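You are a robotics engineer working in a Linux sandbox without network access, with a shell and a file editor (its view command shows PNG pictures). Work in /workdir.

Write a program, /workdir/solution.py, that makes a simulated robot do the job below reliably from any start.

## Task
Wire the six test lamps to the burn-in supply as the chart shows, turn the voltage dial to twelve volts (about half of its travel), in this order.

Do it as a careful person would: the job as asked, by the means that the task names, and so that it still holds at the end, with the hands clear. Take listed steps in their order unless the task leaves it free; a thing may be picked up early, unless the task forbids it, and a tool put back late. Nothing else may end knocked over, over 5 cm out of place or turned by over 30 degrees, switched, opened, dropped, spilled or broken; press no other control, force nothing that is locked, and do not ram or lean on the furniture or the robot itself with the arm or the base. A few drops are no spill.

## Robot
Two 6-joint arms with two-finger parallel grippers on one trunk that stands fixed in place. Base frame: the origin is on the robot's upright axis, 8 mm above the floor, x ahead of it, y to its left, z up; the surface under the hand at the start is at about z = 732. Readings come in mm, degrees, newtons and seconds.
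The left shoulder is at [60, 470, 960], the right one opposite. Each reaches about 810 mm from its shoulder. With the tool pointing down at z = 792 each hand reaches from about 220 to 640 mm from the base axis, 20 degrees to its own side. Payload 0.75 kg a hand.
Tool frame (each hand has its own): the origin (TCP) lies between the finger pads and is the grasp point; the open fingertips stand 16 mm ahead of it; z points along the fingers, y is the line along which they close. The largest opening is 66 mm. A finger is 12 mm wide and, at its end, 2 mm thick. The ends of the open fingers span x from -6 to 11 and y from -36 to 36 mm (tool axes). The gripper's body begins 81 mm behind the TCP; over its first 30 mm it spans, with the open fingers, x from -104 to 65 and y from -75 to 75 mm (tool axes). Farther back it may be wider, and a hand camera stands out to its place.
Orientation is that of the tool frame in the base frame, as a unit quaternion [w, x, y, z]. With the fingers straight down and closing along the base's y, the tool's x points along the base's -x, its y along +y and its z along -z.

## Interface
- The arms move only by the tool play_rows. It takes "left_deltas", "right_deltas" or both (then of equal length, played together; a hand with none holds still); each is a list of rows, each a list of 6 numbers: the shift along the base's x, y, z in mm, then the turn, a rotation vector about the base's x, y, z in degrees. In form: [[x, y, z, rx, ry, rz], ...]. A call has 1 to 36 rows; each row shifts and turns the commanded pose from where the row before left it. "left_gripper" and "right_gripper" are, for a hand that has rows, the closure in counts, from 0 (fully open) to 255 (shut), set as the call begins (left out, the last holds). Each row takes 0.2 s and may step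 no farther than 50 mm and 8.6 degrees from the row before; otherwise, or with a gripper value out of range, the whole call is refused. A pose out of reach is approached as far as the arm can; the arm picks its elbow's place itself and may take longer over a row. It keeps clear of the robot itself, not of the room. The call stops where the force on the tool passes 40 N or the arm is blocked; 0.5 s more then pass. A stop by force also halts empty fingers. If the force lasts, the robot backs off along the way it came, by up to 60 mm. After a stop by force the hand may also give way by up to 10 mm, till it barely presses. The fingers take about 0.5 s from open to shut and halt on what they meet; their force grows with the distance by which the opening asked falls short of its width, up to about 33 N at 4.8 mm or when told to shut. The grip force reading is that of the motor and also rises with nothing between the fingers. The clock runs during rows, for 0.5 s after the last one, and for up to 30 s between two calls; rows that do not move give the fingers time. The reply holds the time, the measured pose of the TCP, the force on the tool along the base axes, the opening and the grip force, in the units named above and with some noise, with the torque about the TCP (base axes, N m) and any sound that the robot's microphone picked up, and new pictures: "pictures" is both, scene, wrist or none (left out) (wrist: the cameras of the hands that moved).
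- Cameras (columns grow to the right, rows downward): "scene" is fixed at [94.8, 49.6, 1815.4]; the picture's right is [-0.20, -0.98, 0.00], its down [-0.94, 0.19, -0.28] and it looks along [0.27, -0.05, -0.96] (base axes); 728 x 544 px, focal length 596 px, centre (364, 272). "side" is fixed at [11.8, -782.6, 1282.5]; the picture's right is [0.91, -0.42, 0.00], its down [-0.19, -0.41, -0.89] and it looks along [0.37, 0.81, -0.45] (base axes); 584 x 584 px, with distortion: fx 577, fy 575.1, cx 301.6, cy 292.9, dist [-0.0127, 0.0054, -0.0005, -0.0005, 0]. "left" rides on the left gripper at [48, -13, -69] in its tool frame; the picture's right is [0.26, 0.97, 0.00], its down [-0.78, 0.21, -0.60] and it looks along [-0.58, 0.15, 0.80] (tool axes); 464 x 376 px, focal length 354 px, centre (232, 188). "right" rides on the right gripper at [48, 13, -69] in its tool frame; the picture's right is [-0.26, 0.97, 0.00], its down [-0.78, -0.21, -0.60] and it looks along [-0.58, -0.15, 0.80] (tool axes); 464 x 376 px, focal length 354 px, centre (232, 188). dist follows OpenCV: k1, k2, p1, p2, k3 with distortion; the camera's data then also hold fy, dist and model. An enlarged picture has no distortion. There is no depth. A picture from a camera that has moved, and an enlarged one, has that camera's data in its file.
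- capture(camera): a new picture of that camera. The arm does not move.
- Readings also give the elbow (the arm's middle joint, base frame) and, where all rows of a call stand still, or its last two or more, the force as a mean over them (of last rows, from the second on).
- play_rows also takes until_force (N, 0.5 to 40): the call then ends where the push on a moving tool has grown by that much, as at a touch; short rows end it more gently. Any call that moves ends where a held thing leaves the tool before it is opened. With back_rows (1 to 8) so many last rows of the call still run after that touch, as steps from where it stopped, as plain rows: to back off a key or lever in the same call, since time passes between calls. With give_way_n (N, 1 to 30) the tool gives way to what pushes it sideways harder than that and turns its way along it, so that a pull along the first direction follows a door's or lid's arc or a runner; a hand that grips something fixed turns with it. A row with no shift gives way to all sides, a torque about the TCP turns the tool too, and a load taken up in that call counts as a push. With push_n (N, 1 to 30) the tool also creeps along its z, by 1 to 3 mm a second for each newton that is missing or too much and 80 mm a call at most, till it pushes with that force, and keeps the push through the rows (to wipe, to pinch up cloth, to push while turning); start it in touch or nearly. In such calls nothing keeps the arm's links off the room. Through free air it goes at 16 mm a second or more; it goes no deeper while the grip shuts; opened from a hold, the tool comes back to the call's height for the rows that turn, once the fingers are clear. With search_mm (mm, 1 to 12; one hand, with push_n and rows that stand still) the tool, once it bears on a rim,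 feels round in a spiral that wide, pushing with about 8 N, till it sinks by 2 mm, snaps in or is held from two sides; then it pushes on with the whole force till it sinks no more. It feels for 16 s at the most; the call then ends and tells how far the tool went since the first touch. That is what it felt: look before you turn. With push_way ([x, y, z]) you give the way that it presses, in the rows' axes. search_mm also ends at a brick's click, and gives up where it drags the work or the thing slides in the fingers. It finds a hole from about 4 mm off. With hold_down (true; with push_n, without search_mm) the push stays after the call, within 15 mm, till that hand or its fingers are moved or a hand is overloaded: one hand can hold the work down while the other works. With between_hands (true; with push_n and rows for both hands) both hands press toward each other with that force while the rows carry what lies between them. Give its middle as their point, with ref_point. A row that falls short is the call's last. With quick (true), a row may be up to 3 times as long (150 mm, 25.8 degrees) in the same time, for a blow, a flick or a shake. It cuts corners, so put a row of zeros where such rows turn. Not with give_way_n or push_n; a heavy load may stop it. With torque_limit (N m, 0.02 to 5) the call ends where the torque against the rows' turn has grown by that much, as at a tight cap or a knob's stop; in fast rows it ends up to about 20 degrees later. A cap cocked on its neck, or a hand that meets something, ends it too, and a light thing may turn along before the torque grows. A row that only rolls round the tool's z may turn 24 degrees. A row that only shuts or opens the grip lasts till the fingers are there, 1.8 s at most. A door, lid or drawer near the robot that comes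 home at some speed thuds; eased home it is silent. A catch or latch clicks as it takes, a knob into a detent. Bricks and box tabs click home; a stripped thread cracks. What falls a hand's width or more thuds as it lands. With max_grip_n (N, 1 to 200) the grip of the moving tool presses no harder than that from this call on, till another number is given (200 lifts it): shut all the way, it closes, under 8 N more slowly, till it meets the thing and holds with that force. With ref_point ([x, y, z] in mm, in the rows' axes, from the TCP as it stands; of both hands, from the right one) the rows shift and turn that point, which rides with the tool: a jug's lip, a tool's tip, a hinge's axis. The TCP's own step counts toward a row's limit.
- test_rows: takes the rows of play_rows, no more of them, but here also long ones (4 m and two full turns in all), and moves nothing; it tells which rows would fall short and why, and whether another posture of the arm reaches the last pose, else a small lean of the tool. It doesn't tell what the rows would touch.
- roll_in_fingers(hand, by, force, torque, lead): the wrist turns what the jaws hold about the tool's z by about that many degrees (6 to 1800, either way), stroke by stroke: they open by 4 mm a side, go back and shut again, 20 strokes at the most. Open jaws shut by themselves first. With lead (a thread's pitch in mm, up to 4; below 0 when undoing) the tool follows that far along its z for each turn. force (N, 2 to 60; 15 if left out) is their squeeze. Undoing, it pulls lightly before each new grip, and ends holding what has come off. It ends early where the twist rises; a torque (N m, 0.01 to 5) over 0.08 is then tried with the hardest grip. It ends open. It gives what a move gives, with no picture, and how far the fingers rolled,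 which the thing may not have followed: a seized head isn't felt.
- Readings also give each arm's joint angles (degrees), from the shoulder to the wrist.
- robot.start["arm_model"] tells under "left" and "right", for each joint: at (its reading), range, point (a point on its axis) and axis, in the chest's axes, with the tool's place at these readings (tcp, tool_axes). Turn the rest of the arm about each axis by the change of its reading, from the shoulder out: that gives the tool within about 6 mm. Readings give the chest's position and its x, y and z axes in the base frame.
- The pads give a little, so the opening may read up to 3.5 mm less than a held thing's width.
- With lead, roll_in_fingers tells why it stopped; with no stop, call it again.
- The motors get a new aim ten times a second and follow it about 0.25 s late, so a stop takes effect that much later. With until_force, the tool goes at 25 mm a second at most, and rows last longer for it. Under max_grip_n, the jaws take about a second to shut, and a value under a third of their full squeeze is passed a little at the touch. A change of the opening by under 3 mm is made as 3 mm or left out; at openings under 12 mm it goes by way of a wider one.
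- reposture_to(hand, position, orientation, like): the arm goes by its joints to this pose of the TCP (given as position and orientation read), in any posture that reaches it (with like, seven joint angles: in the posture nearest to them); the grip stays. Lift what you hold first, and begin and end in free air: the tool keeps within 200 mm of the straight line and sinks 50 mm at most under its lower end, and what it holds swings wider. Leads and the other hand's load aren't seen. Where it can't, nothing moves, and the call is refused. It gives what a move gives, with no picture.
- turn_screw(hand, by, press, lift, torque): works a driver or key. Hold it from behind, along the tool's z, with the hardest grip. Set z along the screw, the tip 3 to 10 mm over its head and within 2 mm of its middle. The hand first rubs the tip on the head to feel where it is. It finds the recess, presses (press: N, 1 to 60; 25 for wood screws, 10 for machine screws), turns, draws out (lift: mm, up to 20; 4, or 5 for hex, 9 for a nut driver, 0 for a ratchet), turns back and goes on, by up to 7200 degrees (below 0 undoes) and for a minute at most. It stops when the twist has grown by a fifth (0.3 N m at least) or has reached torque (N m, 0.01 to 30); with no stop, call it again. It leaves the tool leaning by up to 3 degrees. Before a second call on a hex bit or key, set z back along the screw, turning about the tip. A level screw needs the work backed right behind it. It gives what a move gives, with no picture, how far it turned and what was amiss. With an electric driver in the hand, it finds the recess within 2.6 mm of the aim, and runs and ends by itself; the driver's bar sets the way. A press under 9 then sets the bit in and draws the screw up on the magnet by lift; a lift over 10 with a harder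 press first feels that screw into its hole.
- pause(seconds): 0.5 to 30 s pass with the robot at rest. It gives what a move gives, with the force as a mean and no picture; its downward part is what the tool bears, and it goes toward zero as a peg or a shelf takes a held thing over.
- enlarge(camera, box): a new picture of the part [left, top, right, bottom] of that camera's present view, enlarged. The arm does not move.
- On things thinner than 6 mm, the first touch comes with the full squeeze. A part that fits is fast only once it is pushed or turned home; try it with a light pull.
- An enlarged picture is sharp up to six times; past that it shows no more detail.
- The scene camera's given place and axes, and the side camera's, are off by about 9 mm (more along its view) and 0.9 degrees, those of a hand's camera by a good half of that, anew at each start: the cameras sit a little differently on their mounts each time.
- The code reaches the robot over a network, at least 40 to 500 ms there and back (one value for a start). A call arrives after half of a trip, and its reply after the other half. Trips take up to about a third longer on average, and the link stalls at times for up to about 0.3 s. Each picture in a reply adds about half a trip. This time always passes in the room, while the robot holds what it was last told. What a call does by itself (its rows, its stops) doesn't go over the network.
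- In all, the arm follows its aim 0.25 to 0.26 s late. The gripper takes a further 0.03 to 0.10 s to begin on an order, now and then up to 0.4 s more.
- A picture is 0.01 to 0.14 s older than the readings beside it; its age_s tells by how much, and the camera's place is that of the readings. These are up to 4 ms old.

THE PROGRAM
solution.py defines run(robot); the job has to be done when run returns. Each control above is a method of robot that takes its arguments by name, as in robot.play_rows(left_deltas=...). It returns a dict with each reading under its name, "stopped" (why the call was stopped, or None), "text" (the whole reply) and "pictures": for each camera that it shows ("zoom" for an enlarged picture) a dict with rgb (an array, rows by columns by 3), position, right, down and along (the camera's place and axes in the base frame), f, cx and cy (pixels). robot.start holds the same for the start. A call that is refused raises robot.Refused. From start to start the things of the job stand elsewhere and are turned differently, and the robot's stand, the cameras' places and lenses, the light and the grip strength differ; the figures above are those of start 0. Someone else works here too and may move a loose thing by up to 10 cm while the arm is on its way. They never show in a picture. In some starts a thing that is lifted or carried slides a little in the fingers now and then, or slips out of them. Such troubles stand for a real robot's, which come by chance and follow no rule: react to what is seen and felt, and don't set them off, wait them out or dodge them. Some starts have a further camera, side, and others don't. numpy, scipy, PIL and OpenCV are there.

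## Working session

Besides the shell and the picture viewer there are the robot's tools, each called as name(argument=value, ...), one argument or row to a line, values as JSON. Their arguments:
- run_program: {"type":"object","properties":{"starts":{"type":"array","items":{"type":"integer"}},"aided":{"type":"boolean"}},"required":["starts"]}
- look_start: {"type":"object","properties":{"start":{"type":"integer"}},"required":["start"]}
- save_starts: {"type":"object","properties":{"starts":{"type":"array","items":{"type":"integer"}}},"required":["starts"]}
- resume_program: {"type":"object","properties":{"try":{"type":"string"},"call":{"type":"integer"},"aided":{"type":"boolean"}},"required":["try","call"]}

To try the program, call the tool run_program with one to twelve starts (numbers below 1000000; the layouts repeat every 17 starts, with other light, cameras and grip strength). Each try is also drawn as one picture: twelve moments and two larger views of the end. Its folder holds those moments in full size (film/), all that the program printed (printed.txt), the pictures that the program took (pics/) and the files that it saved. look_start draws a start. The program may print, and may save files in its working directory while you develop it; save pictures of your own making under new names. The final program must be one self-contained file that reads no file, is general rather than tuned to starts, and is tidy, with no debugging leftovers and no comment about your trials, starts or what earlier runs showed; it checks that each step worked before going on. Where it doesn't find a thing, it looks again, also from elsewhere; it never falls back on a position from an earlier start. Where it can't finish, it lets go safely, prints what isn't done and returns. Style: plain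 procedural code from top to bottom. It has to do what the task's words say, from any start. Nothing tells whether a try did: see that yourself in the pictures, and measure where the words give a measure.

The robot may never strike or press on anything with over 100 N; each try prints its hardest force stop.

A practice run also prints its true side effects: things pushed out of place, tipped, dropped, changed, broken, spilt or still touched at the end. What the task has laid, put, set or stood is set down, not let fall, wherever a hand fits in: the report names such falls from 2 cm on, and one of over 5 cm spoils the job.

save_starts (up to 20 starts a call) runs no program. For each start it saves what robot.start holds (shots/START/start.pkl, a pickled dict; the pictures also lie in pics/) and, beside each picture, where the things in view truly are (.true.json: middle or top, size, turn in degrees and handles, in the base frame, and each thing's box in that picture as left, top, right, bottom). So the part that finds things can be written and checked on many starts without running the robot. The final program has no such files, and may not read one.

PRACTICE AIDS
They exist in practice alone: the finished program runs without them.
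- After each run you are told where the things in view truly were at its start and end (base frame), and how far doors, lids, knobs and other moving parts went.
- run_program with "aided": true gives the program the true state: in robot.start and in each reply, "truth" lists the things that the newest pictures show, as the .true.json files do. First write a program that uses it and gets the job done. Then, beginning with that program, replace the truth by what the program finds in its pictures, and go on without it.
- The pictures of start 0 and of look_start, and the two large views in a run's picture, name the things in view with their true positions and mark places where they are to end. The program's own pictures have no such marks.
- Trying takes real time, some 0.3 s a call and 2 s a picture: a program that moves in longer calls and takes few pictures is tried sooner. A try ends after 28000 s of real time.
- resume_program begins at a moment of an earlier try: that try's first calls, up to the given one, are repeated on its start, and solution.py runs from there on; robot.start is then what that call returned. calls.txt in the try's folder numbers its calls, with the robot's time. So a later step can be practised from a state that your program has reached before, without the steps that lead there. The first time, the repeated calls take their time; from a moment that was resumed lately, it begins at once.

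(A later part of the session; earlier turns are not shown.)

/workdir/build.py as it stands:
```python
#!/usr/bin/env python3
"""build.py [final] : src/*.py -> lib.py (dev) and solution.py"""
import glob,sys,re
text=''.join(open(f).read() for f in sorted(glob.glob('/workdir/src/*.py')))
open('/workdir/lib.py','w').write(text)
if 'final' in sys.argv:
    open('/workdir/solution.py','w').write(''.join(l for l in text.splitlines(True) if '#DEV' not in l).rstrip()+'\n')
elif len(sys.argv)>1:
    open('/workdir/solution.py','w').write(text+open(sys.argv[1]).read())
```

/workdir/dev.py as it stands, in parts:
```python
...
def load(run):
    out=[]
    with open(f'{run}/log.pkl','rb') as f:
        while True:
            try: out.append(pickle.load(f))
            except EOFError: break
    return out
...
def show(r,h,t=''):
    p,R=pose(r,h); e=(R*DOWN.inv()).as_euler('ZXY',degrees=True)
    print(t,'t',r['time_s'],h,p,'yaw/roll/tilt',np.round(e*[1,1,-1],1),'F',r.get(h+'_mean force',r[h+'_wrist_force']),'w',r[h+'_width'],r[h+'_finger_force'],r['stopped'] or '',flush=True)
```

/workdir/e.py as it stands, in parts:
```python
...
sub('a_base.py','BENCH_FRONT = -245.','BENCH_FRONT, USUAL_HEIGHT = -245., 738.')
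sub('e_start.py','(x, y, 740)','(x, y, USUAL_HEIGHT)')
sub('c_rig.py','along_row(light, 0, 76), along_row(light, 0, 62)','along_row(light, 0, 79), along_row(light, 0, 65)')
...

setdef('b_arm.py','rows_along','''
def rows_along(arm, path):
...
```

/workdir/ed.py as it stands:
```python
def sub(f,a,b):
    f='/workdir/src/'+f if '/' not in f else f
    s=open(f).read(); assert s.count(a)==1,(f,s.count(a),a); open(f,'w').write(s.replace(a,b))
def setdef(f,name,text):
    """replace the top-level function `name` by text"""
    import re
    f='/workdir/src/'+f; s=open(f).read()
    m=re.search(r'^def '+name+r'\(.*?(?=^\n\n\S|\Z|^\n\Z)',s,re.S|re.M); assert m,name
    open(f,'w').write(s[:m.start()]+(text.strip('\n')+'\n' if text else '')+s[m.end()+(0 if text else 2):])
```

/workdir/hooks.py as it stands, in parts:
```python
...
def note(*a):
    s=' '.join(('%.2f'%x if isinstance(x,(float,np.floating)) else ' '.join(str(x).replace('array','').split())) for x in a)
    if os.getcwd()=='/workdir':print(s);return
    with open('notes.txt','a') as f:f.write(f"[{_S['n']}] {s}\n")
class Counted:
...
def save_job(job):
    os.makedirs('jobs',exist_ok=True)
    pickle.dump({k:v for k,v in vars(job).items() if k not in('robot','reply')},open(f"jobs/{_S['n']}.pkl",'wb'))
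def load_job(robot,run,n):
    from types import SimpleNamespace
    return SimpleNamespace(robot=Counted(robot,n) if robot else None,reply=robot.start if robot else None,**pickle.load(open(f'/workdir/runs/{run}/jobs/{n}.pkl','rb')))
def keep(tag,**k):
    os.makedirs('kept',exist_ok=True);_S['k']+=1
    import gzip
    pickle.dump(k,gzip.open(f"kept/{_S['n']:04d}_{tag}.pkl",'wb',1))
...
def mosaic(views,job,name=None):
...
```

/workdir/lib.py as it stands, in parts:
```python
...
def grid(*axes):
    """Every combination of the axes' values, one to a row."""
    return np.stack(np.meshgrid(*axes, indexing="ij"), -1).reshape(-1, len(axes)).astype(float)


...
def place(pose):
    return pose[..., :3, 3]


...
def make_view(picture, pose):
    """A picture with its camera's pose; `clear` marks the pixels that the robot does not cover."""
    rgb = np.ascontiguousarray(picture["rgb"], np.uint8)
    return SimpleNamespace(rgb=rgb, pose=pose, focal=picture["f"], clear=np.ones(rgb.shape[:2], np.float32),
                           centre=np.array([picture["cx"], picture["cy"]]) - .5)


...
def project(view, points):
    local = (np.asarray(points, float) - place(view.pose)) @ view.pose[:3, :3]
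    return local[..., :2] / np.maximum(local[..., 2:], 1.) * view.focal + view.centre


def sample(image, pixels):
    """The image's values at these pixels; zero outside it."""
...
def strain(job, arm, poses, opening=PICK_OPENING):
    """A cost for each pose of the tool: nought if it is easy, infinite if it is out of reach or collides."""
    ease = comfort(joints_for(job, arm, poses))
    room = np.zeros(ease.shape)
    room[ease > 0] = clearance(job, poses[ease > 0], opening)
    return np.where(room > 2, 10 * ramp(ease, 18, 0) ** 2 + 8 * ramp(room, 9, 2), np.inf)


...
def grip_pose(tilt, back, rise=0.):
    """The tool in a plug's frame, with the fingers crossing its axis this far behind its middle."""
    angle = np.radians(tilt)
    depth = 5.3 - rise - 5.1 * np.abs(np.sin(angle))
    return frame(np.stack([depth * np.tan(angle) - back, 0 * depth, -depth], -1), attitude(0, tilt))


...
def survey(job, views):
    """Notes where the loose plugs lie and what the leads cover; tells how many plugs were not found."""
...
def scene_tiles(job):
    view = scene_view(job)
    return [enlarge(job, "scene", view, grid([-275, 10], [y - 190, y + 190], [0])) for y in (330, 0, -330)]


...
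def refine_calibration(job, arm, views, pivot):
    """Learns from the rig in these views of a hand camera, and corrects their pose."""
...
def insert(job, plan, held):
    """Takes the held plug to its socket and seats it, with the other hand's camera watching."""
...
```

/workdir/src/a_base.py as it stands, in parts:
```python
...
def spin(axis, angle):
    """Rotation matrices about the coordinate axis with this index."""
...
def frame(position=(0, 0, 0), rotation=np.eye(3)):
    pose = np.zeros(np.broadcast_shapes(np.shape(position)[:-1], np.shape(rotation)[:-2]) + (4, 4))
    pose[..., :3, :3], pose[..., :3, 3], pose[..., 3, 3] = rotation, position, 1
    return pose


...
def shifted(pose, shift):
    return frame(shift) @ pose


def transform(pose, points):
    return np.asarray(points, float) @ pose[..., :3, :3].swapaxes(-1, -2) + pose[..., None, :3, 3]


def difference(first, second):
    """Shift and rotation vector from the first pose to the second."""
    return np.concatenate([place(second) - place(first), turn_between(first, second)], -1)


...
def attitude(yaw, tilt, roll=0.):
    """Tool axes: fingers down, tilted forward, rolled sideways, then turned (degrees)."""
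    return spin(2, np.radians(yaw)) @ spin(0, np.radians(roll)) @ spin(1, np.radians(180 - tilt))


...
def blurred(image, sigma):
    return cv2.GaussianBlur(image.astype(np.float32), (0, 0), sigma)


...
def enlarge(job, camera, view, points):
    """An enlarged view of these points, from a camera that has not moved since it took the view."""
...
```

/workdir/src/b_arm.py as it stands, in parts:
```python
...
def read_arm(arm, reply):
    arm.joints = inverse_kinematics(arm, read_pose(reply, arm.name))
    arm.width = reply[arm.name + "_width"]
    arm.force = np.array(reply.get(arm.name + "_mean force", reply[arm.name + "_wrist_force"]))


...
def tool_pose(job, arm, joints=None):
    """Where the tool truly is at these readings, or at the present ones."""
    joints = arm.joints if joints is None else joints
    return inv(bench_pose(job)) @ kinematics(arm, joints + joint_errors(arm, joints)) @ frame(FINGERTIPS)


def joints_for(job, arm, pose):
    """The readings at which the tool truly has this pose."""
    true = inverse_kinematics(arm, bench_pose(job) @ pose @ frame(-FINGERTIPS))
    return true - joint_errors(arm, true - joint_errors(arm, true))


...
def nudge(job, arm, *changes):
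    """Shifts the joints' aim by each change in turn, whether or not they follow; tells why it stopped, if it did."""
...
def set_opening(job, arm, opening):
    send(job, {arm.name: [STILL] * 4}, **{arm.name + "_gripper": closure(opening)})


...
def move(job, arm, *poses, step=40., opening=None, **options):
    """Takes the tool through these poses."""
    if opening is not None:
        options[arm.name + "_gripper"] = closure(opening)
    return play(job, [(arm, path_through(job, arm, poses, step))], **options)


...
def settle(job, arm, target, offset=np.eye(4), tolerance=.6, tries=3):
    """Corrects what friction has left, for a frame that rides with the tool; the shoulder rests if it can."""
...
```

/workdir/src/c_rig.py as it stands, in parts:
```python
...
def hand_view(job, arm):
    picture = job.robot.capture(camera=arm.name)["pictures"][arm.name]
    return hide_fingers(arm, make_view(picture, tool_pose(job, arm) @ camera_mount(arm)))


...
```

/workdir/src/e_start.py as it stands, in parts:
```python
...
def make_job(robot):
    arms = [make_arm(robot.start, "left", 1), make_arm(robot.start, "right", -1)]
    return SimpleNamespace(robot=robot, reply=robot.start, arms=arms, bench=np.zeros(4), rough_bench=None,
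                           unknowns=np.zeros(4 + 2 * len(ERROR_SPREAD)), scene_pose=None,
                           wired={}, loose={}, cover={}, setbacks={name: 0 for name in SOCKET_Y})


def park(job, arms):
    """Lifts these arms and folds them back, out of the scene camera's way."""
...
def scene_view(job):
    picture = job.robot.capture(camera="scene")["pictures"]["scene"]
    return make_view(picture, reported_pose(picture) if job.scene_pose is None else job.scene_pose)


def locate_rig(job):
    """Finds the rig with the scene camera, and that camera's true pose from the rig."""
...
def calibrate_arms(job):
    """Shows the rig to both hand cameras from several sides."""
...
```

```bash
cd /workdir && for r in 012_start0 012_start1 012_start4 012_start6; do echo == $r; python - $r <<'E'
import sys,re
out=''
for l in open(f'runs/{sys.argv[1]}/notes.txt'):
    w=l.split();v=[float(x) for x in re.findall(r'-?\d+\.\d*',l[l.index(']'):])]
    if w[1]=='PLAN':out+=f"\n{w[0]} {w[2][:3]}{w[3]}{w[4][0]} ({v[0]:.0f},{v[1]:.0f},{v[3]:.0f})"
    if w[1]=='side':out+=f" s{v[0]:.0f}({v[1]:.0f},{v[2]:.0f})"
    if w[1]=='both':out+=f" b{v[0]:.0f},{v[1]:.0f}({v[2]:.0f},{v[3]:.0f},{v[4]:.0f} p{v[6]:.0f} r{v[7]:.0f})"
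    if w[1]=='at':out+=f" at({v[0]:.1f},{v[1]:.1f},{v[2]:.1f})"
    if w[1]=='width':out+=f" w{v[0]:.1f}"
    if w[1]=='FAILED':out+=' F'+w[2]
print(out)
E
done
```

```text
== 012_start0

[28] bluCl (-43,239,90) s82(0,2) b82,90(1,-1,-4 p0 r-3) at(0.4,-0.0,1.4) w11.9
[64] blu1r (-49,-225,-76) s80(0,-2) b83,89(1,0,-3 p0 r4) at(-0.5,0.0,0.6) w11.9
[97] redAl (-90,370,85) s78(-0,2) b81,93(1,0,-3 p0 r2) at(-0.5,0.8,-0.0) w11.9
[136] red2l (-103,-44,-85) s77(1,-3) b86,90(1,0,-4 p2 r8) at(1.9,-0.8,-2.2) w11.9
[175] yel4r (-100,-370,-79) s83(0,-1) b87,94(1,1,-3 p-0 r0) at(-0.6,-0.2,-0.0) w11.9
[214] greEr (-91,-238,-72) s84(0,-2) b86,93(1,1,-3 p-0 r3) at(1.0,0.7,0.2) w11.9
[252] blaFr (-143,-266,-84) s61(-1,-3) b65,75(1,1,-5 p-1 r4) at(-2.4,-1.0,-0.0) w11.9
[291] bla5r (-140,47,88) s59(-2,2) b62,61(-1,-1,-3 p4 r-5) at(-1.0,0.8,-1.5) w11.9
[328] whi3r (-156,79,105) s56(0,3) b57,83(0,-0,-3 p2 r0) at(0.2,1.3,0.6) w11.9 Finsert
[382] whi3r (-32,26,15) s58(3,-9) b70,9(3,-5,8 p2 r-6) Fpick
[394] whiDr (-189,-364,-75) s71(0,-2) b72,91(1,0,-4 p2 r-1) at(0.7,0.2,0.1) w11.9
[440] yelBl (-193,142,92) s88(-0,3) b90,96(-0,-0,-3 p-1 r-2) at(1.0,-2.0,7.3) w0.0 Fpick
[458] whi3r (-31,27,17) s62(4,-10) b71,12(6,-6,6 p-3 r-2) Fpick
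[470] whi3r (-31,27,16) s63(3,-9) b71,41(2,-2,10 p1 r-12) at(-0.3,-0.2,-0.4) w0.0 Fpick
[486] yelBl (-198,141,97) s87(-0,3) b91,95(-0,-0,-3 p-0 r2) at(1.1,-1.4,9.1) w0.0 Fpick
[503] gre6r (-179,134,102) s63(0,3) b61,92(-0,-0,-3 p-0 r0) at(2.2,-2.0,-5.2) w11.9
[538] yelBl (-203,143,95) s80(0,3) b89,95(-0,-0,-4 p0 r1) at(0.4,0.1,0.5) w11.9
[572] whi3l (-17,49,43) s63(-0,0) b65,92(0,-0,-1 p5 r4) at(0.4,-0.7,-1.1) w13.2 Finsert
== 012_start1

[28] red2l (-28,-120,-88) s77(-1,-1) b79,90(-1,1,-3 p3 r-7) at(1.6,-0.6,1.3) w0.0 Fpick
[46] whi3l (-178,108,94) s78(-0,1) b78,96(-1,-0,-2 p1 r-3) at(-0.1,0.8,0.2) w12.1
[133] blaFr (-100,-334,-88) s62(-3,-3) b65,72(-2,1,-4 p-4 r1) at(0.3,-0.2,-0.1) w12.1
[168] bluCl (-50,222,95) s78(3,1) b77,87(3,-1,-3 p1 r-4) at(0.2,-1.1,0.3) w12.1
[237] blu1r (-37,-234,-88) s79(-0,-2) b81,89(-0,1,-3 p1 r3) at(-1.3,-0.6,1.3) w12.1
[258] greEr (-70,-170,-64) s87(0,-2) b89,92(-0,1,-3 p-1 r3) at(-0.6,-0.9,0.7) w12.1
[358] redAl (-88,361,93) s78(3,2) b81,94(3,-1,-3 p-0 r1) at(0.2,-0.8,-0.3) w12.1
[398] whiDr (-141,-391,-85) s81(1,-2) b83,96(1,1,-4 p0 r3) at(0.7,0.7,0.8) w12.1
[433] yelBl (-215,210,93) s82(1,2) b85,96(1,-1,-4 p-1 r-3) at(-0.7,-0.5,-0.3) w12.1
[470] gre6l (-64,118,59) s76(3,3) b77,82(3,0,-3 p2 r8) at(1.4,-1.3,2.7) w12.1
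[540] bla5r (-133,30,78) s65(1,4) b67,73(3,0,-5 p1 r-8) at(0.4,1.2,1.9) w12.1
[577] blu1l (-151,-106,31) s56(1,-3) b66,55(1,-3,-0 p4 r-20) at(1.5,-1.1,-1.6) w4.3 Fpick
[593] red2l (-97,-75,-82) s61(3,2) b61,63(3,-0,2 p4 r-1) at(4.1,-0.7,3.5) w9.8 Fpick
[611] blu1l (-135,-113,38) s51(-1,-3) b53,86(-1,-4,2 p-8 r-4) at(0.5,-0.5,-0.4) w12.1
[646] yel4l (-222,-126,-105) s80(1,-2) b86,94(-0,0,-4 p1 r7) at(0.4,-0.4,-0.0) w12.1 Finsert
[782] red2l (-84,-54,-88) s72(12,9) b75,44(12,7,1 p-8 r4) at(3.4,0.5,1.6) w2.7 Fpick
[800] red2l (-75,-72,-88) s84(1,-1) b84,80(2,0,-2 p10 r3) at(1.7,-0.7,1.5) w0.0 Fpick
[818] red2l (-73,-72,-86) s80(0,-0) b83,79(1,1,-1 p7 r15) at(-0.4,-0.4,0.6) w2.7 Fpick
== 012_start4

[28] bluCl (-37,201,85) s79(-1,3) b80,91(-1,1,-3 p1 r-2) at(-0.3,0.2,0.9) w11.9
[64] blu1r (-100,-240,-103) s79(2,-4) b83,87(1,-1,-3 p-1 r-3) at(0.3,0.6,-0.3) w11.9 Finsert
[105] blu1l (-128,91,43) s80(-1,2) b79,88(-1,1,-1 p3 r2) at(0.6,-0.1,-0.0) w11.9
[148] red2r (-119,-204,-85) s79(1,-4) b84,90(1,-1,-3 p-0 r-3) at(-0.2,-0.6,-0.1) w11.9
[261] whi3l (-177,116,110) s75(0,2) b75,95(-0,1,-2 p2 r2) at(0.6,-0.9,1.0) w11.9
[297] yel4r (-180,-398,-87) s82(2,-3) b84,94(3,-2,-2 p-1 r0) at(-0.2,0.1,0.7) w11.9
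[347] greEr (-70,-147,-85) s84(1,-4) b86,93(1,-1,-3 p0 r4) at(-0.3,0.5,0.7) w11.9
[382] whiDr (-52,-392,-85) s88(2,-2) b90,96(2,-0,-2 p0 r0) at(-0.2,0.1,0.9) w11.9 Fpick
[399] whiDr (-53,-393,-86) s88(2,-1) b89,96(2,-0,-2 p0 r-0) at(-0.4,0.1,0.5) w11.9
[433] blaFr (-148,-269,-79) s63(-0,-4) b66,75(1,-2,-4 p-1 r1) at(0.0,0.1,-0.4) w11.9
[470] bla5r (-179,38,94) s60(1,5) b68,76(0,2,-5 p1 r-7) at(0.8,-1.8,2.0) w11.9
[506] redAl (-179,297,114) s77(1,3) b85,0(0,0,-3 p-6 r-10) Fpick
[518] gre6r (-103,147,84) s79(-2,4) b80,62(-0,2,-2 p6 r-11) at(-0.4,-0.7,-0.1) w11.9 Finsert
[539] gre6r (-122,-5,-3) s65(8,3) b70,51(4,-3,8 p-8 r6) at(-0.4,-0.6,-0.6) w2.2 Fpick
[556] gre6r (-116,-7,-17) s69(10,4) b72,6(11,4,-0 p-5 r8) Fpick
[568] yelBl (-219,125,62) s37(-0,2) b36,93(-1,1,-1 p2 r3) at(0.5,0.5,1.0) w14.3 Fpick
== 012_start6

[28] red2l (-100,-127,-94) s82(1,-2) b88,88(0,1,-4 p3 r15) at(1.4,-1.0,1.8) w12.0
[64] bla5l (-131,154,92) s53(-2,3) b54,54(-1,-1,-4 p-1 r2) at(0.4,-0.7,1.0) w12.0
[102] whi3l (-173,200,90) s74(-1,2) b77,97(-0,-1,-3 p1 r-1) at(-1.0,0.2,0.0) w11.8
[137] yel4r (-188,-367,-90) s1(0,-1) Fpick
[147] blu1r (-25,-259,-89) s82(1,-2) b83,88(1,0,-3 p1 r2) at(0.1,0.9,1.5) w13.9
[207] greEr (-75,-220,-91) s83(1,-2) b85,92(1,0,-3 p-1 r2) at(2.4,2.2,2.0) w11.8
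[243] redAl (-81,374,86) s78(-0,2) b83,91(-0,-1,-3 p-0 r5) at(0.2,-0.7,0.3) w11.8
[279] gre6l (-85,135,80) s84(-0,2) b85,90(-0,-0,-3 p-0 r3) at(-0.3,0.7,-1.2) w11.8
[320] bluCl (-22,239,95) s80(0,2) b79,89(-0,-0,-2 p2 r-4) at(0.3,-0.6,0.7) w12.2 Finsert
[342] blaFr (-141,-364,-96) s60(2,-3) b62,70(1,1,-4 p-4 r2) at(1.6,0.3,1.3) w12.0
[381] bluCl (-73,210,-62) s65(1,-2) b66,42(1,1,-2 p2 r-13) at(5.9,0.0,11.2) w1.9 Fpick
[398] whiDr (-180,-306,-92) s0(0,-3) Fpick
[408] bluCl (-72,209,-58) s59(-1,-1) b63,55(-0,2,-4 p-8 r-10) at(1.3,0.5,1.2) w12.0
[446] yelBl (-200,135,91) s0(-0,4) Fpick
[456] whiDr (-180,-306,-92) s0(-1,4) Fpick
[466] yelBl (-200,135,91) s14(2,-6) Fpick
```

```bash
cd /workdir && ls runs/013_start10/pics | head -20; head -12 runs/013_start10/calls.txt; grep -l zoom runs/00[1-5]*/calls.txt; ls runs | head -20; python - <<'E'
import json
t=json.load(open('shots/0/pics/000_scene.true.json')) if __import__('os').path.exists('shots/0/pics/000_scene.true.json') else None
import glob;print(glob.glob('shots/0/*'),glob.glob('shots/0/pics/*'))
E
```

```text
000_left.json
000_left.png
000_right.json
000_right.png
000_scene.json
000_scene.png
000_side.json
000_side.png
002_scene.json
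002_scene.png
003_zoom.json
003_zoom.png
004_zoom.json
004_zoom.png
005_zoom.json
005_zoom.png
008_left.json
008_left.png
009_right.json
009_right.png
1 4.3 s play_rows
2 4.7 s capture
3 5.6 s enlarge
4 6.2 s enlarge
5 6.7 s enlarge
6 10.8 s play_rows
7 11.1 s capture
8 11.8 s capture
9 14.2 s play_rows
10 14.6 s capture
11 15.3 s capture
12 19.4 s play_rows
002_start1
003_start0
004_start0
005_start0
006_start0
006_start1
006_start13
006_start2
006_start4
006_start6
007_start0
008_start0
009_start0
010_start0
011_start0
012_start0
012_start1
012_start4
012_start6
013_start1
['shots/0/start.pkl', 'shots/0/pics'] ['shots/0/pics/000_scene.png', 'shots/0/pics/000_left.json', 'shots/0/pics/000_left.png', 'shots/0/pics/000_side.true.json', 'shots/0/pics/000_scene.json', 'shots/0/pics/000_scene.true.json', 'shots/0/pics/000_right.true.json', 'shots/0/pics/000_right.png', 'shots/0/pics/000_left.true.json', 'shots/0/pics/000_side.json', 'shots/0/pics/000_right.json', 'shots/0/pics/000_side.png']
```

```bash
cd /workdir && cat > common.py <<'E'
import glob,json,os
from lib import *
RUNS=['012_start0','013_start1','013_start3','012_start4','013_start5','012_start6','013_start7','013_start8','013_start9','013_start10','013_start13']
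def first_job(r):
    n=min(int(os.path.basename(f)[:-4]) for f in glob.glob(f'runs/{r}/jobs/*.pkl'))
    return load_job(None,r,n)
def pic(r,n):
    f=glob.glob(f'runs/{r}/pics/{n:03d}_*.png')[0]
    j=json.load(open(f[:-4]+'.json'));j['rgb']=cv2.imread(f)[...,::-1]
    return j
E
python build.py; python - <<'E'
from common import *
ims=[];sc=[]
for r in RUNS:
    job=first_job(r);p=pic(r,4);v=make_view(p,job.scene_pose)
    G=grid(np.arange(70,-10,-.25),np.arange(-47,-127,-.25),[108-3*(r[2]=='2')]).reshape(320,320,3)
    im=sample(v.rgb,project(v,G));cv2.circle(im,(int((-47+87)*4),int((70-31.6)*4)),2,(255,0,0),-1);ims.append(im)
    sc.append(cv2.resize(pic(r,2)['rgb'],None,fx=.66,fy=.66))
    print(r,place(job.scene_pose),job.bench)
ims.append(ims[0]*0);sc.append(sc[0]*0)
cv2.imwrite('v/d.png',np.vstack([np.hstack(ims[i:i+4]) for i in (0,4,8)])[...,::-1])
cv2.imwrite('v/s.png',np.vstack([np.hstack(sc[i:i+4]) for i in (0,4,8)])[...,::-1])
E
```

```text
012_start0 [-392.8   72.7 1085.9] [479.1 -30.3 737.6  -0. ]
013_start1 [-107.3 -742.   756.2] [525.9  41.6 735.8  -0. ]
013_start3 [-175.  -353.8 1106.6] [521.7  34.8 752.6  -0.1]
012_start4 [ 100.  -206.5 1100.2] [453.4  24.3 747.2   0. ]
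013_start5 [-293.5 -124.4 1114.2] [541.7  21.  746.2  -0.1]
012_start6 [  98.5    2.2 1114.4] [435.8  29.1 744.1  -0.1]
013_start7 [-474.2  158.2 1058.5] [483.2  44.9 734.2   0. ]
013_start8 [-146.  -100.6 1469.1] [452.7  86.3 733.2   0. ]
013_start9 [  92.2  122.4 1089.6] [451.2 -36.4 743.   -0. ]
013_start10 [ -45.3  -81.4 1128.9] [505.1  91.5 747.6  -0. ]
013_start13 [-268.3 -353.6 1080.5] [561.6  59.9 736.1   0.1]
```

View /workdir/v/d.png

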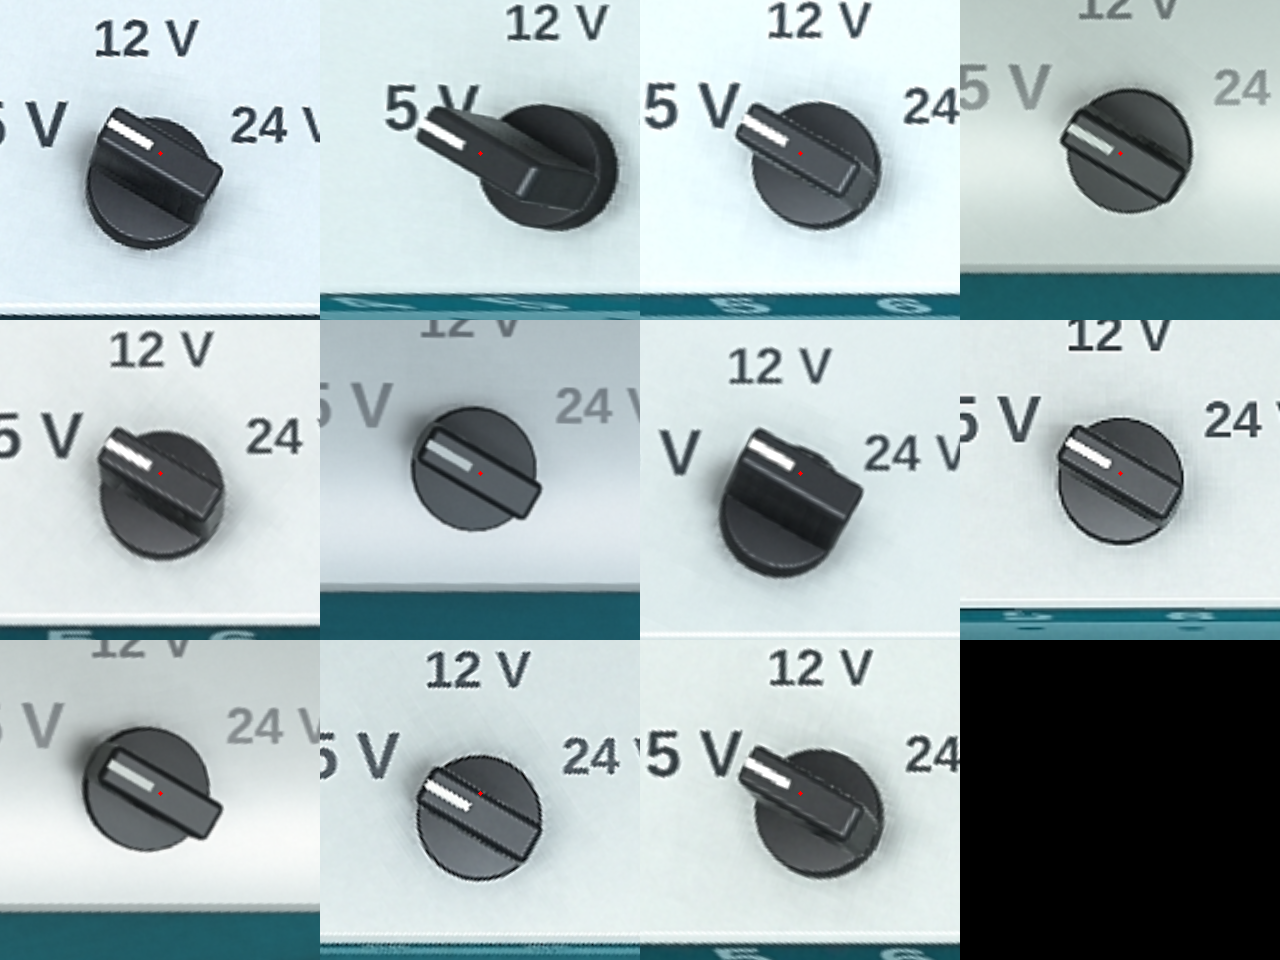

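View /workdir/v/s.png

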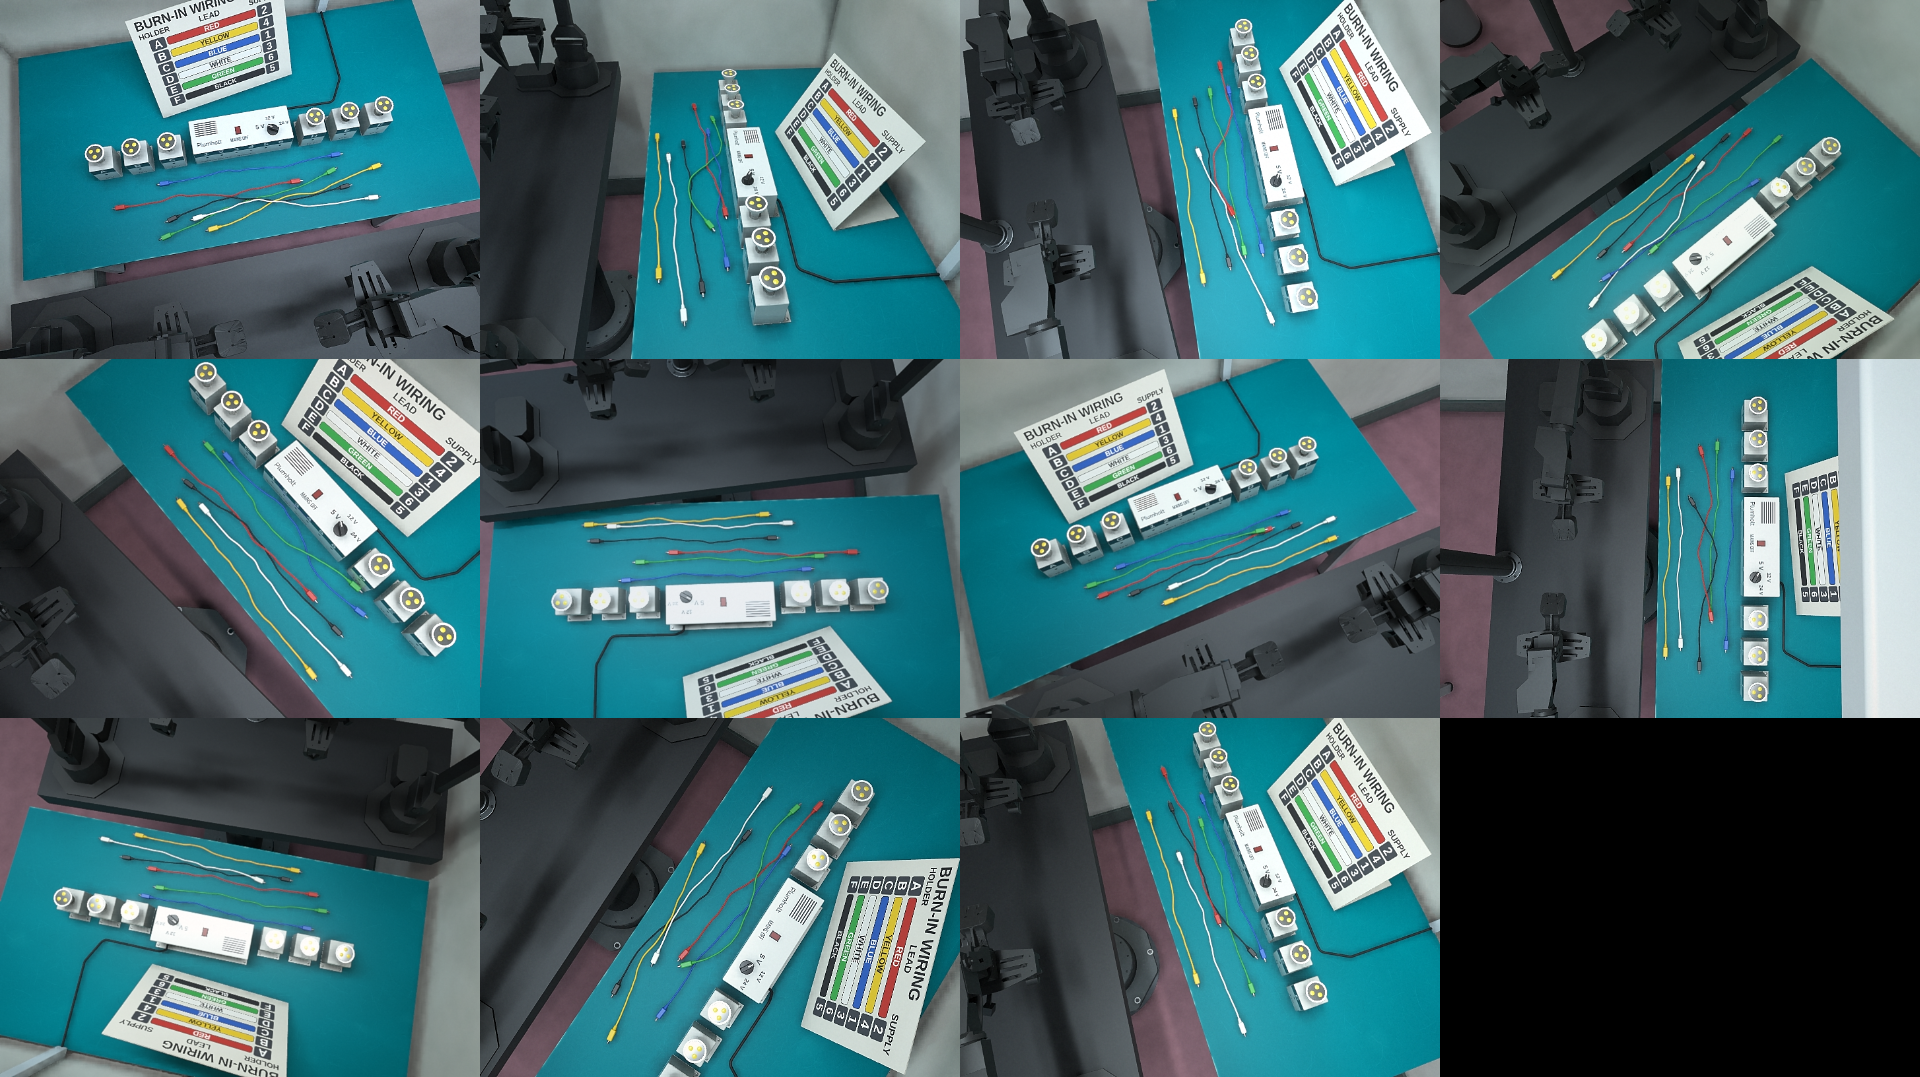

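```bash
cd /workdir && cat > src/h_dial.py <<'E'


# ---------------------------------------------------------------- the dial

# The middle of the top of the dial's bar. Its white stripe points along x at twelve volts.
DIAL = np.array([31.6, -87., 108.])
DIAL_TOLERANCE = 3.5


def pointer_angle(view):
    """Degrees by which the dial's stripe points left of twelve volts, or None if it does not show."""
    image = blurred(view.rgb[..., 1], .8)
    along = np.arange(3.5, 14)
    areas = ((1, grid(along, [-1, 0, 1], [0])), (-.8, grid(along, [-3.2, -2.2, 2.2, 3.2], [0])),
             (-.4, grid(range(-14, 2, 3), [-2, 2], [0])))
    best = np.zeros(3)
    for shifts, angles in ((np.arange(-7, 7.1), np.arange(-75, 76, 5)),
                           (np.arange(-1.2, 1.3, .15), np.arange(-7, 7.1, .5))):
        trials = best + grid(shifts, shifts, angles)
        poses = frame(DIAL + trials * [1, 1, 0], spin(2, np.radians(trials[:, 2])))
        scores = sum(weight * sample(image, project(view, transform(poses, area))).mean(1) for weight, area in areas)
        best = trials[scores.argmax()]
    note('dial', best, scores.max())  #DEV
    return best[2] if scores.max() > 25 else None


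def plan_twist(job, angle):
    """The easiest way to turn the dial from this angle toward twelve volts: the arm and its tool's poses."""
    tilts, rolls = grid(range(0, 61, 5), range(-30, 31, 10)).T
    grips = frame(rotation=spin(0, np.radians(rolls))) @ grip_pose(tilts, 2.)
    plans = []
    for arm in job.arms:
        angles = np.radians(np.linspace(angle, 0, int(abs(angle) / 10) + 2))
        poses = frame(DIAL - 6 * Z, spin(2, angles))[:, None] @ grips
        costs = (strain(job, arm, poses, 30) + strain(job, arm, shifted(poses, 25 * Z), 30)).max(0)
        costs += .1 * tilts + .3 * np.abs(rolls)
        plans.append((costs.min(), arm, poses[:, costs.argmin()]))
        note('  twist', arm.name, costs.min(), tilts[costs.argmin()], rolls[costs.argmin()])  #DEV
    return min(plans, key=lambda plan: plan[0])
E
python build.py; python - <<'E'
from common import *
for r in RUNS:
    job=first_job(r);p=pic(r,4);v=make_view(p,job.scene_pose)
    print(r,job.bench*[1,1,1,57.3]);pointer_angle(v);plan_twist(job,60)
print(job.arms[0].links)
E
```

```text
012_start0 [479.1 -30.3 737.6  -0.8]
dial [-0.4 0.7 60. ] 122.16
twist left inf 0.00 -30.00
twist right 0.50 5.00 0.00
013_start1 [525.9  41.6 735.8  -1.9]
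dial [ 0.7 2.1 60.5] 133.15
twist left inf 0.00 -30.00
twist right 29.61 45.00 -10.00
013_start3 [521.7  34.8 752.6  -6.5]
dial [ 2. 2. 60.] 107.86
twist left inf 0.00 -30.00
twist right 10.29 25.00 0.00
012_start4 [453.4  24.3 747.2   1.3]
dial [-1.2 0.4 53.5] 74.65
twist left inf 0.00 -30.00
twist right 1.29 10.00 0.00
013_start5 [541.7  21.  746.2  -6.2]
dial [ 0.8 0.5 61. ] 117.23
twist left inf 0.00 -30.00
twist right 13.38 25.00 0.00
012_start6 [435.8  29.1 744.1  -5.1]
dial [ 1.8 0.5 67. ] 63.84
twist left 20.99 5.00 -30.00
twist right 0.51 5.00 0.00
013_start7 [483.2  44.9 734.2   2.1]
dial [ 0.7 -0. 59.5] 135.81
twist left inf 0.00 -30.00
twist right 4.54 20.00 0.00
013_start8 [452.7  86.3 733.2   1.8]
dial [ 2.1 0.5 66. ] 87.57
twist left 14.01 5.00 -20.00
twist right 5.85 25.00 0.00
013_start9 [451.2 -36.4 743.   -1.2]
dial [ 1.4 -0.3 66.5] 67.53
twist left inf 0.00 -30.00
twist right 0.00 0.00 0.00
013_start10 [505.1  91.5 747.6  -1.9]
dial [-3.4 0.6 66.5] 83.50
twist left 19.70 10.00 -30.00
twist right inf 0.00 -30.00
013_start13 [561.6  59.9 736.1   4.7]
dial [ 1. 0.8 60. ] 117.59
twist left inf 0.00 -30.00
twist right inf 0.00 -30.00
[305.8 300.  199.7]
```

```bash
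cd /workdir && python - <<'E'
from ed import *
setdef('h_dial.py','pointer_angle','''
def pointer_angle(view):
    """Degrees by which the dial's stripe points left of twelve volts, or None if it does not show."""
    image = np.log(blurred(view.rgb[..., 1], .8) + 20)
    along = np.arange(4, 13.1, .75)
    areas = ((1, grid(along, [-1.2, 1.2], [0])), (-.7, grid(along, [-2.4, 2.4], [0])),
             (-.3, grid([-12, -8, -4, 0, 1.5], [-1, 1], [0])))
    best = np.zeros(3)
    for shifts, angles in ((np.arange(-7, 7.1, .7), np.arange(-75, 76, 5)),
                           (np.arange(-1.5, 1.6, .15), np.arange(-10, 10.1, .5))):
        trials = best + grid(shifts, shifts, angles)
        poses = frame(DIAL + trials * [1, 1, 0], spin(2, np.radians(trials[:, 2])))
        scores = sum(weight * sample(image, project(view, transform(poses, area))).mean(1) for weight, area in areas)
        best = trials[scores.argmax()]
        image = np.maximum(image, sample(image, project(view, transform(poses[scores.argmax()], areas[2][1]))).mean())
    note('dial', best, scores.max())  #DEV
    return best[2] if scores.max() > .25 else None
''')
setdef('h_dial.py','plan_twist','''
def plan_twist(job, angle):
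    """The easiest way to turn the dial from this angle to twelve volts: its cost, the arm and the tool's poses.

    The fingers may tilt along the bar as they turn it, to keep within reach and clear of the lamps.
    """
    tilts = np.arange(0, 61, 3)
    bars = frame(DIAL - 6 * Z, spin(2, np.radians(np.linspace(angle, 0, int(abs(angle) / 8) + 2))))
    plans = []
    for arm in job.arms:
        for roll in range(-30, 31, 10):
            poses = bars[:, None] @ frame(rotation=spin(0, np.radians(roll))) @ grip_pose(tilts, 2.)
            costs = strain(job, arm, poses, DIAL_OPENING) + .1 * tilts + .2 * abs(roll)
            plans.append((costs.min(1).max(), arm, poses[np.arange(len(bars)), costs.argmin(1)]))
    return min(plans, key=lambda plan: plan[0])
''')
sub('h_dial.py','DIAL_TOLERANCE = 3.5','DIAL_OPENING, DIAL_TOLERANCE = 28., 3.5')
E
python build.py; python - <<'E'
from common import *
for r in RUNS:
    job=first_job(r);p=pic(r,4);v=make_view(p,job.scene_pose)
    pointer_angle(v);c,arm,P=plan_twist(job,60);print(r,round(c,1),arm.name,np.degrees(np.arccos(-P[:,2,2])),np.degrees(np.arcsin(P[0,2,1])).round(),np.degrees(joints_for(job,arm,P)[:,2]).round())
E
```

```text
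dial [-1. 0.4 59. ] 0.60
012_start0 0.4 right [3. 3. 3. 3. 3. 3. 3. 3. 3.] 0.0 [40. 41. 41. 41. 41. 41. 40. 40. 40.]
dial [ 0.6 1.8 60. ] 0.74
013_start1 4.4 right [24. 24. 27. 27. 27. 27. 30. 33. 36.] 0.0 [36. 38. 45. 44. 43. 41. 43. 43. 41.]
dial [ 1.7 1.1 61.5] 0.54
013_start3 3.7 right [21. 21. 21. 21. 21. 24. 24. 27. 33.] 0.0 [38. 39. 40. 39. 38. 41. 37. 38. 40.]
dial [ 2.1 -0.8 73. ] 0.38
012_start4 1.0 right [9. 9. 6. 6. 9. 9. 9. 9. 9.] 0.0 [41. 41. 35. 35. 41. 40. 39. 38. 37.]
dial [ 0.4 0.3 59.5] 0.62
013_start5 3.9 right [21. 21. 24. 24. 24. 24. 27. 30. 33.] 0.0 [35. 36. 43. 42. 41. 39. 41. 41. 39.]
dial [ 3.2 0. 75.5] 0.34
012_start6 0.4 right [3. 3. 3. 3. 3. 3. 3. 3. 3.] 0.0 [40. 40. 40. 40. 39. 39. 39. 38. 38.]
dial [ 0.6 -0.4 60. ] 0.78
013_start7 2.7 right [18. 18. 18. 18. 18. 18. 21. 21. 24.] 0.0 [39. 40. 41. 41. 40. 39. 42. 39. 40.]
dial [ 2.3 0.2 68. ] 0.40
013_start8 3.6 right [21. 21. 21. 21. 21. 24. 24. 27. 30.] 0.0 [41. 42. 42. 42. 40. 44. 41. 41. 39.]
dial [ 2. -0.4 70. ] 0.33
013_start9 0.0 right [0. 0. 0. 0. 0. 0. 0. 0. 0.] 0.0 [47. 47. 47. 47. 47. 47. 47. 47. 47.]
dial [-3.4 0.5 67.5] 0.37
013_start10 9.4 right [24. 36. 30. 30. 33. 33. 39. 42. 48.] 0.0 [23. 50. 40. 39. 42. 39. 43. 40. 37.]
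dial [ 0.7 0.6 59.5] 0.62
013_start13 15.2 right [48.8 43.  43.  43.  45.9 48.8 51.7 57.6 60.5] -10.0 [50. 46. 46. 45. 47. 47. 46. 45. 38.]
```

```bash
cd /workdir && python - <<'E'
from ed import *
setdef('h_dial.py','pointer_angle','''
def pointer_angle(view):
    """Degrees by which the dial's stripe points left of twelve volts, or None if it does not show."""
    image = blurred(view.rgb[..., 1], .8)

    def brightness(trials, along, across):
        poses = frame(DIAL + trials * [1, 1, 0], spin(2, np.radians(trials[:, 2])))
        return sample(image, project(view, transform(poses, grid(along, across, [0])))).mean(1)

    stripe, best = np.arange(3.5, 14, .75), np.zeros(3)
    for shifts, angles, tail in ((np.arange(-7, 7.1, .7), np.arange(-75, 76, 5), .5),
                                 (np.arange(-3, 3.1, .2), np.arange(-15, 15.1, .5), 0)):
        trials = best + grid(shifts, shifts, angles)
        scores = brightness(trials, stripe, [-1, 1]) - brightness(trials, stripe, [-2.2, 2.2])
        best = trials[(scores - tail * brightness(trials, range(-13, 2, 2), [-3, 0, 3])).argmax()]
    note('dial', best, scores.max())  #DEV
    return best[2] if scores.max() > 25 else None
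''')
E
cat >> src/h_dial.py <<'E'


def twist_dial(job, arm, poses):
    """Takes the dial by its bar and turns it along these poses."""
    above = shifted(poses[0], 35 * Z)
    if not move(job, arm, shifted(above, 25 * Z - 70 * X), above, opening=DIAL_OPENING):
        refine_calibration(job, arm, [hand_view(job, arm)], DIAL)
        move(job, arm, shifted(poses[0], 16 * Z), step=8)
        move(job, arm, poses[0], step=6)
        settle(job, arm, poses[0], tolerance=2, tries=2)
        set_opening(job, arm, 0)
        note('  bar', arm.width, difference(poses[0], tool_pose(job, arm)) * D6)  #DEV
        if 7 < arm.width < 16 and not move(job, arm, *poses[1:]):
            settle(job, arm, poses[-1], tolerance=2, tries=1)
        note('  turned', arm.width, difference(poses[-1], tool_pose(job, arm)) * D6, arm.force, job.sounds)  #DEV
        nudge(job, arm, -arm.lead)
        set_opening(job, arm, DIAL_OPENING)
    move(job, arm, shifted(tool_pose(job, arm), 50 * Z), shifted(tool_pose(job, arm), 60 * Z - 90 * X), step=20)


def set_dial(job):
    """Turns the dial till the scene camera shows it at twelve volts; tells whether it does."""
    for turns_left in range(6, -1, -1):
        park(job, job.arms)
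        angle = pointer_angle(enlarge(job, "scene", scene_view(job), DIAL + grid([-45, 45], [-45, 45], [0])))
        if angle is not None and abs(angle) < DIAL_TOLERANCE:
            return True
        if angle is not None and turns_left:
            cost, arm, poses = plan_twist(job, angle)
            if np.isfinite(cost):
                twist_dial(job, arm, poses)
    return False
E
python - <<'E'
import sys;sys.path.insert(0,'/workdir')
from ed import *
sub('b_arm.py','''    for arm in job.arms:
        read_arm(arm, job.reply)
''','''    job.sounds += job.reply.get("heard") or ""
    for arm in job.arms:
        read_arm(arm, job.reply)
''')
sub('e_start.py','scene_pose=None,','scene_pose=None, sounds="",')
E
cat > x4.py <<'E'


def run(robot):
    robot = Counted(robot)
    job = make_job(robot)
    park(job, job.arms)
    if not (locate_rig(job) and calibrate_arms(job)):
        print('no cal'); return
    park(job, job.arms); save_job(job)
    views = scene_tiles(job); missing = survey(job, views); keep('tiles', views=views, wired=job.wired); mosaic(views, job)
    print(missing, set_dial(job))
    for arm in job.arms:
        move(job, arm, frame((-40, 140 * arm.side, 330), attitude(-10 * arm.side, 30)), opening=66)
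        v = hand_view(job, arm); keep('chart', view=v)
E
python build.py x4.py; python - <<'E'
from common import *
import pickle
for r in RUNS:
    job=first_job(r);p=pic(r,4);v=make_view(p,job.scene_pose)
    pointer_angle(v)
f=open('runs/013_start1/log.pkl','rb');s=set()
try:
  while 1:s.add(repr(pickle.load(f)['reply'].get('heard')))
except EOFError:print(s)
E
```

```text
dial [-0.6 1. 58.5] 113.80
dial [ 0.7 2.1 60. ] 125.33
dial [ 2.1 2.3 60. ] 105.58
dial [ 0.3 0.4 61. ] 73.79
dial [ 1.3 1.3 61. ] 111.17
dial [ 1. 1.7 59. ] 65.92
dial [ 0.9 0.2 60. ] 126.02
dial [ 1.3 1.1 60. ] 87.68
dial [ 0.9 0.9 60.5] 71.23
dial [-4.3 1.7 59.5] 85.55
dial [ 1.2 1.2 60. ] 110.49
{"'snap'", "'pop'", 'None'}
```

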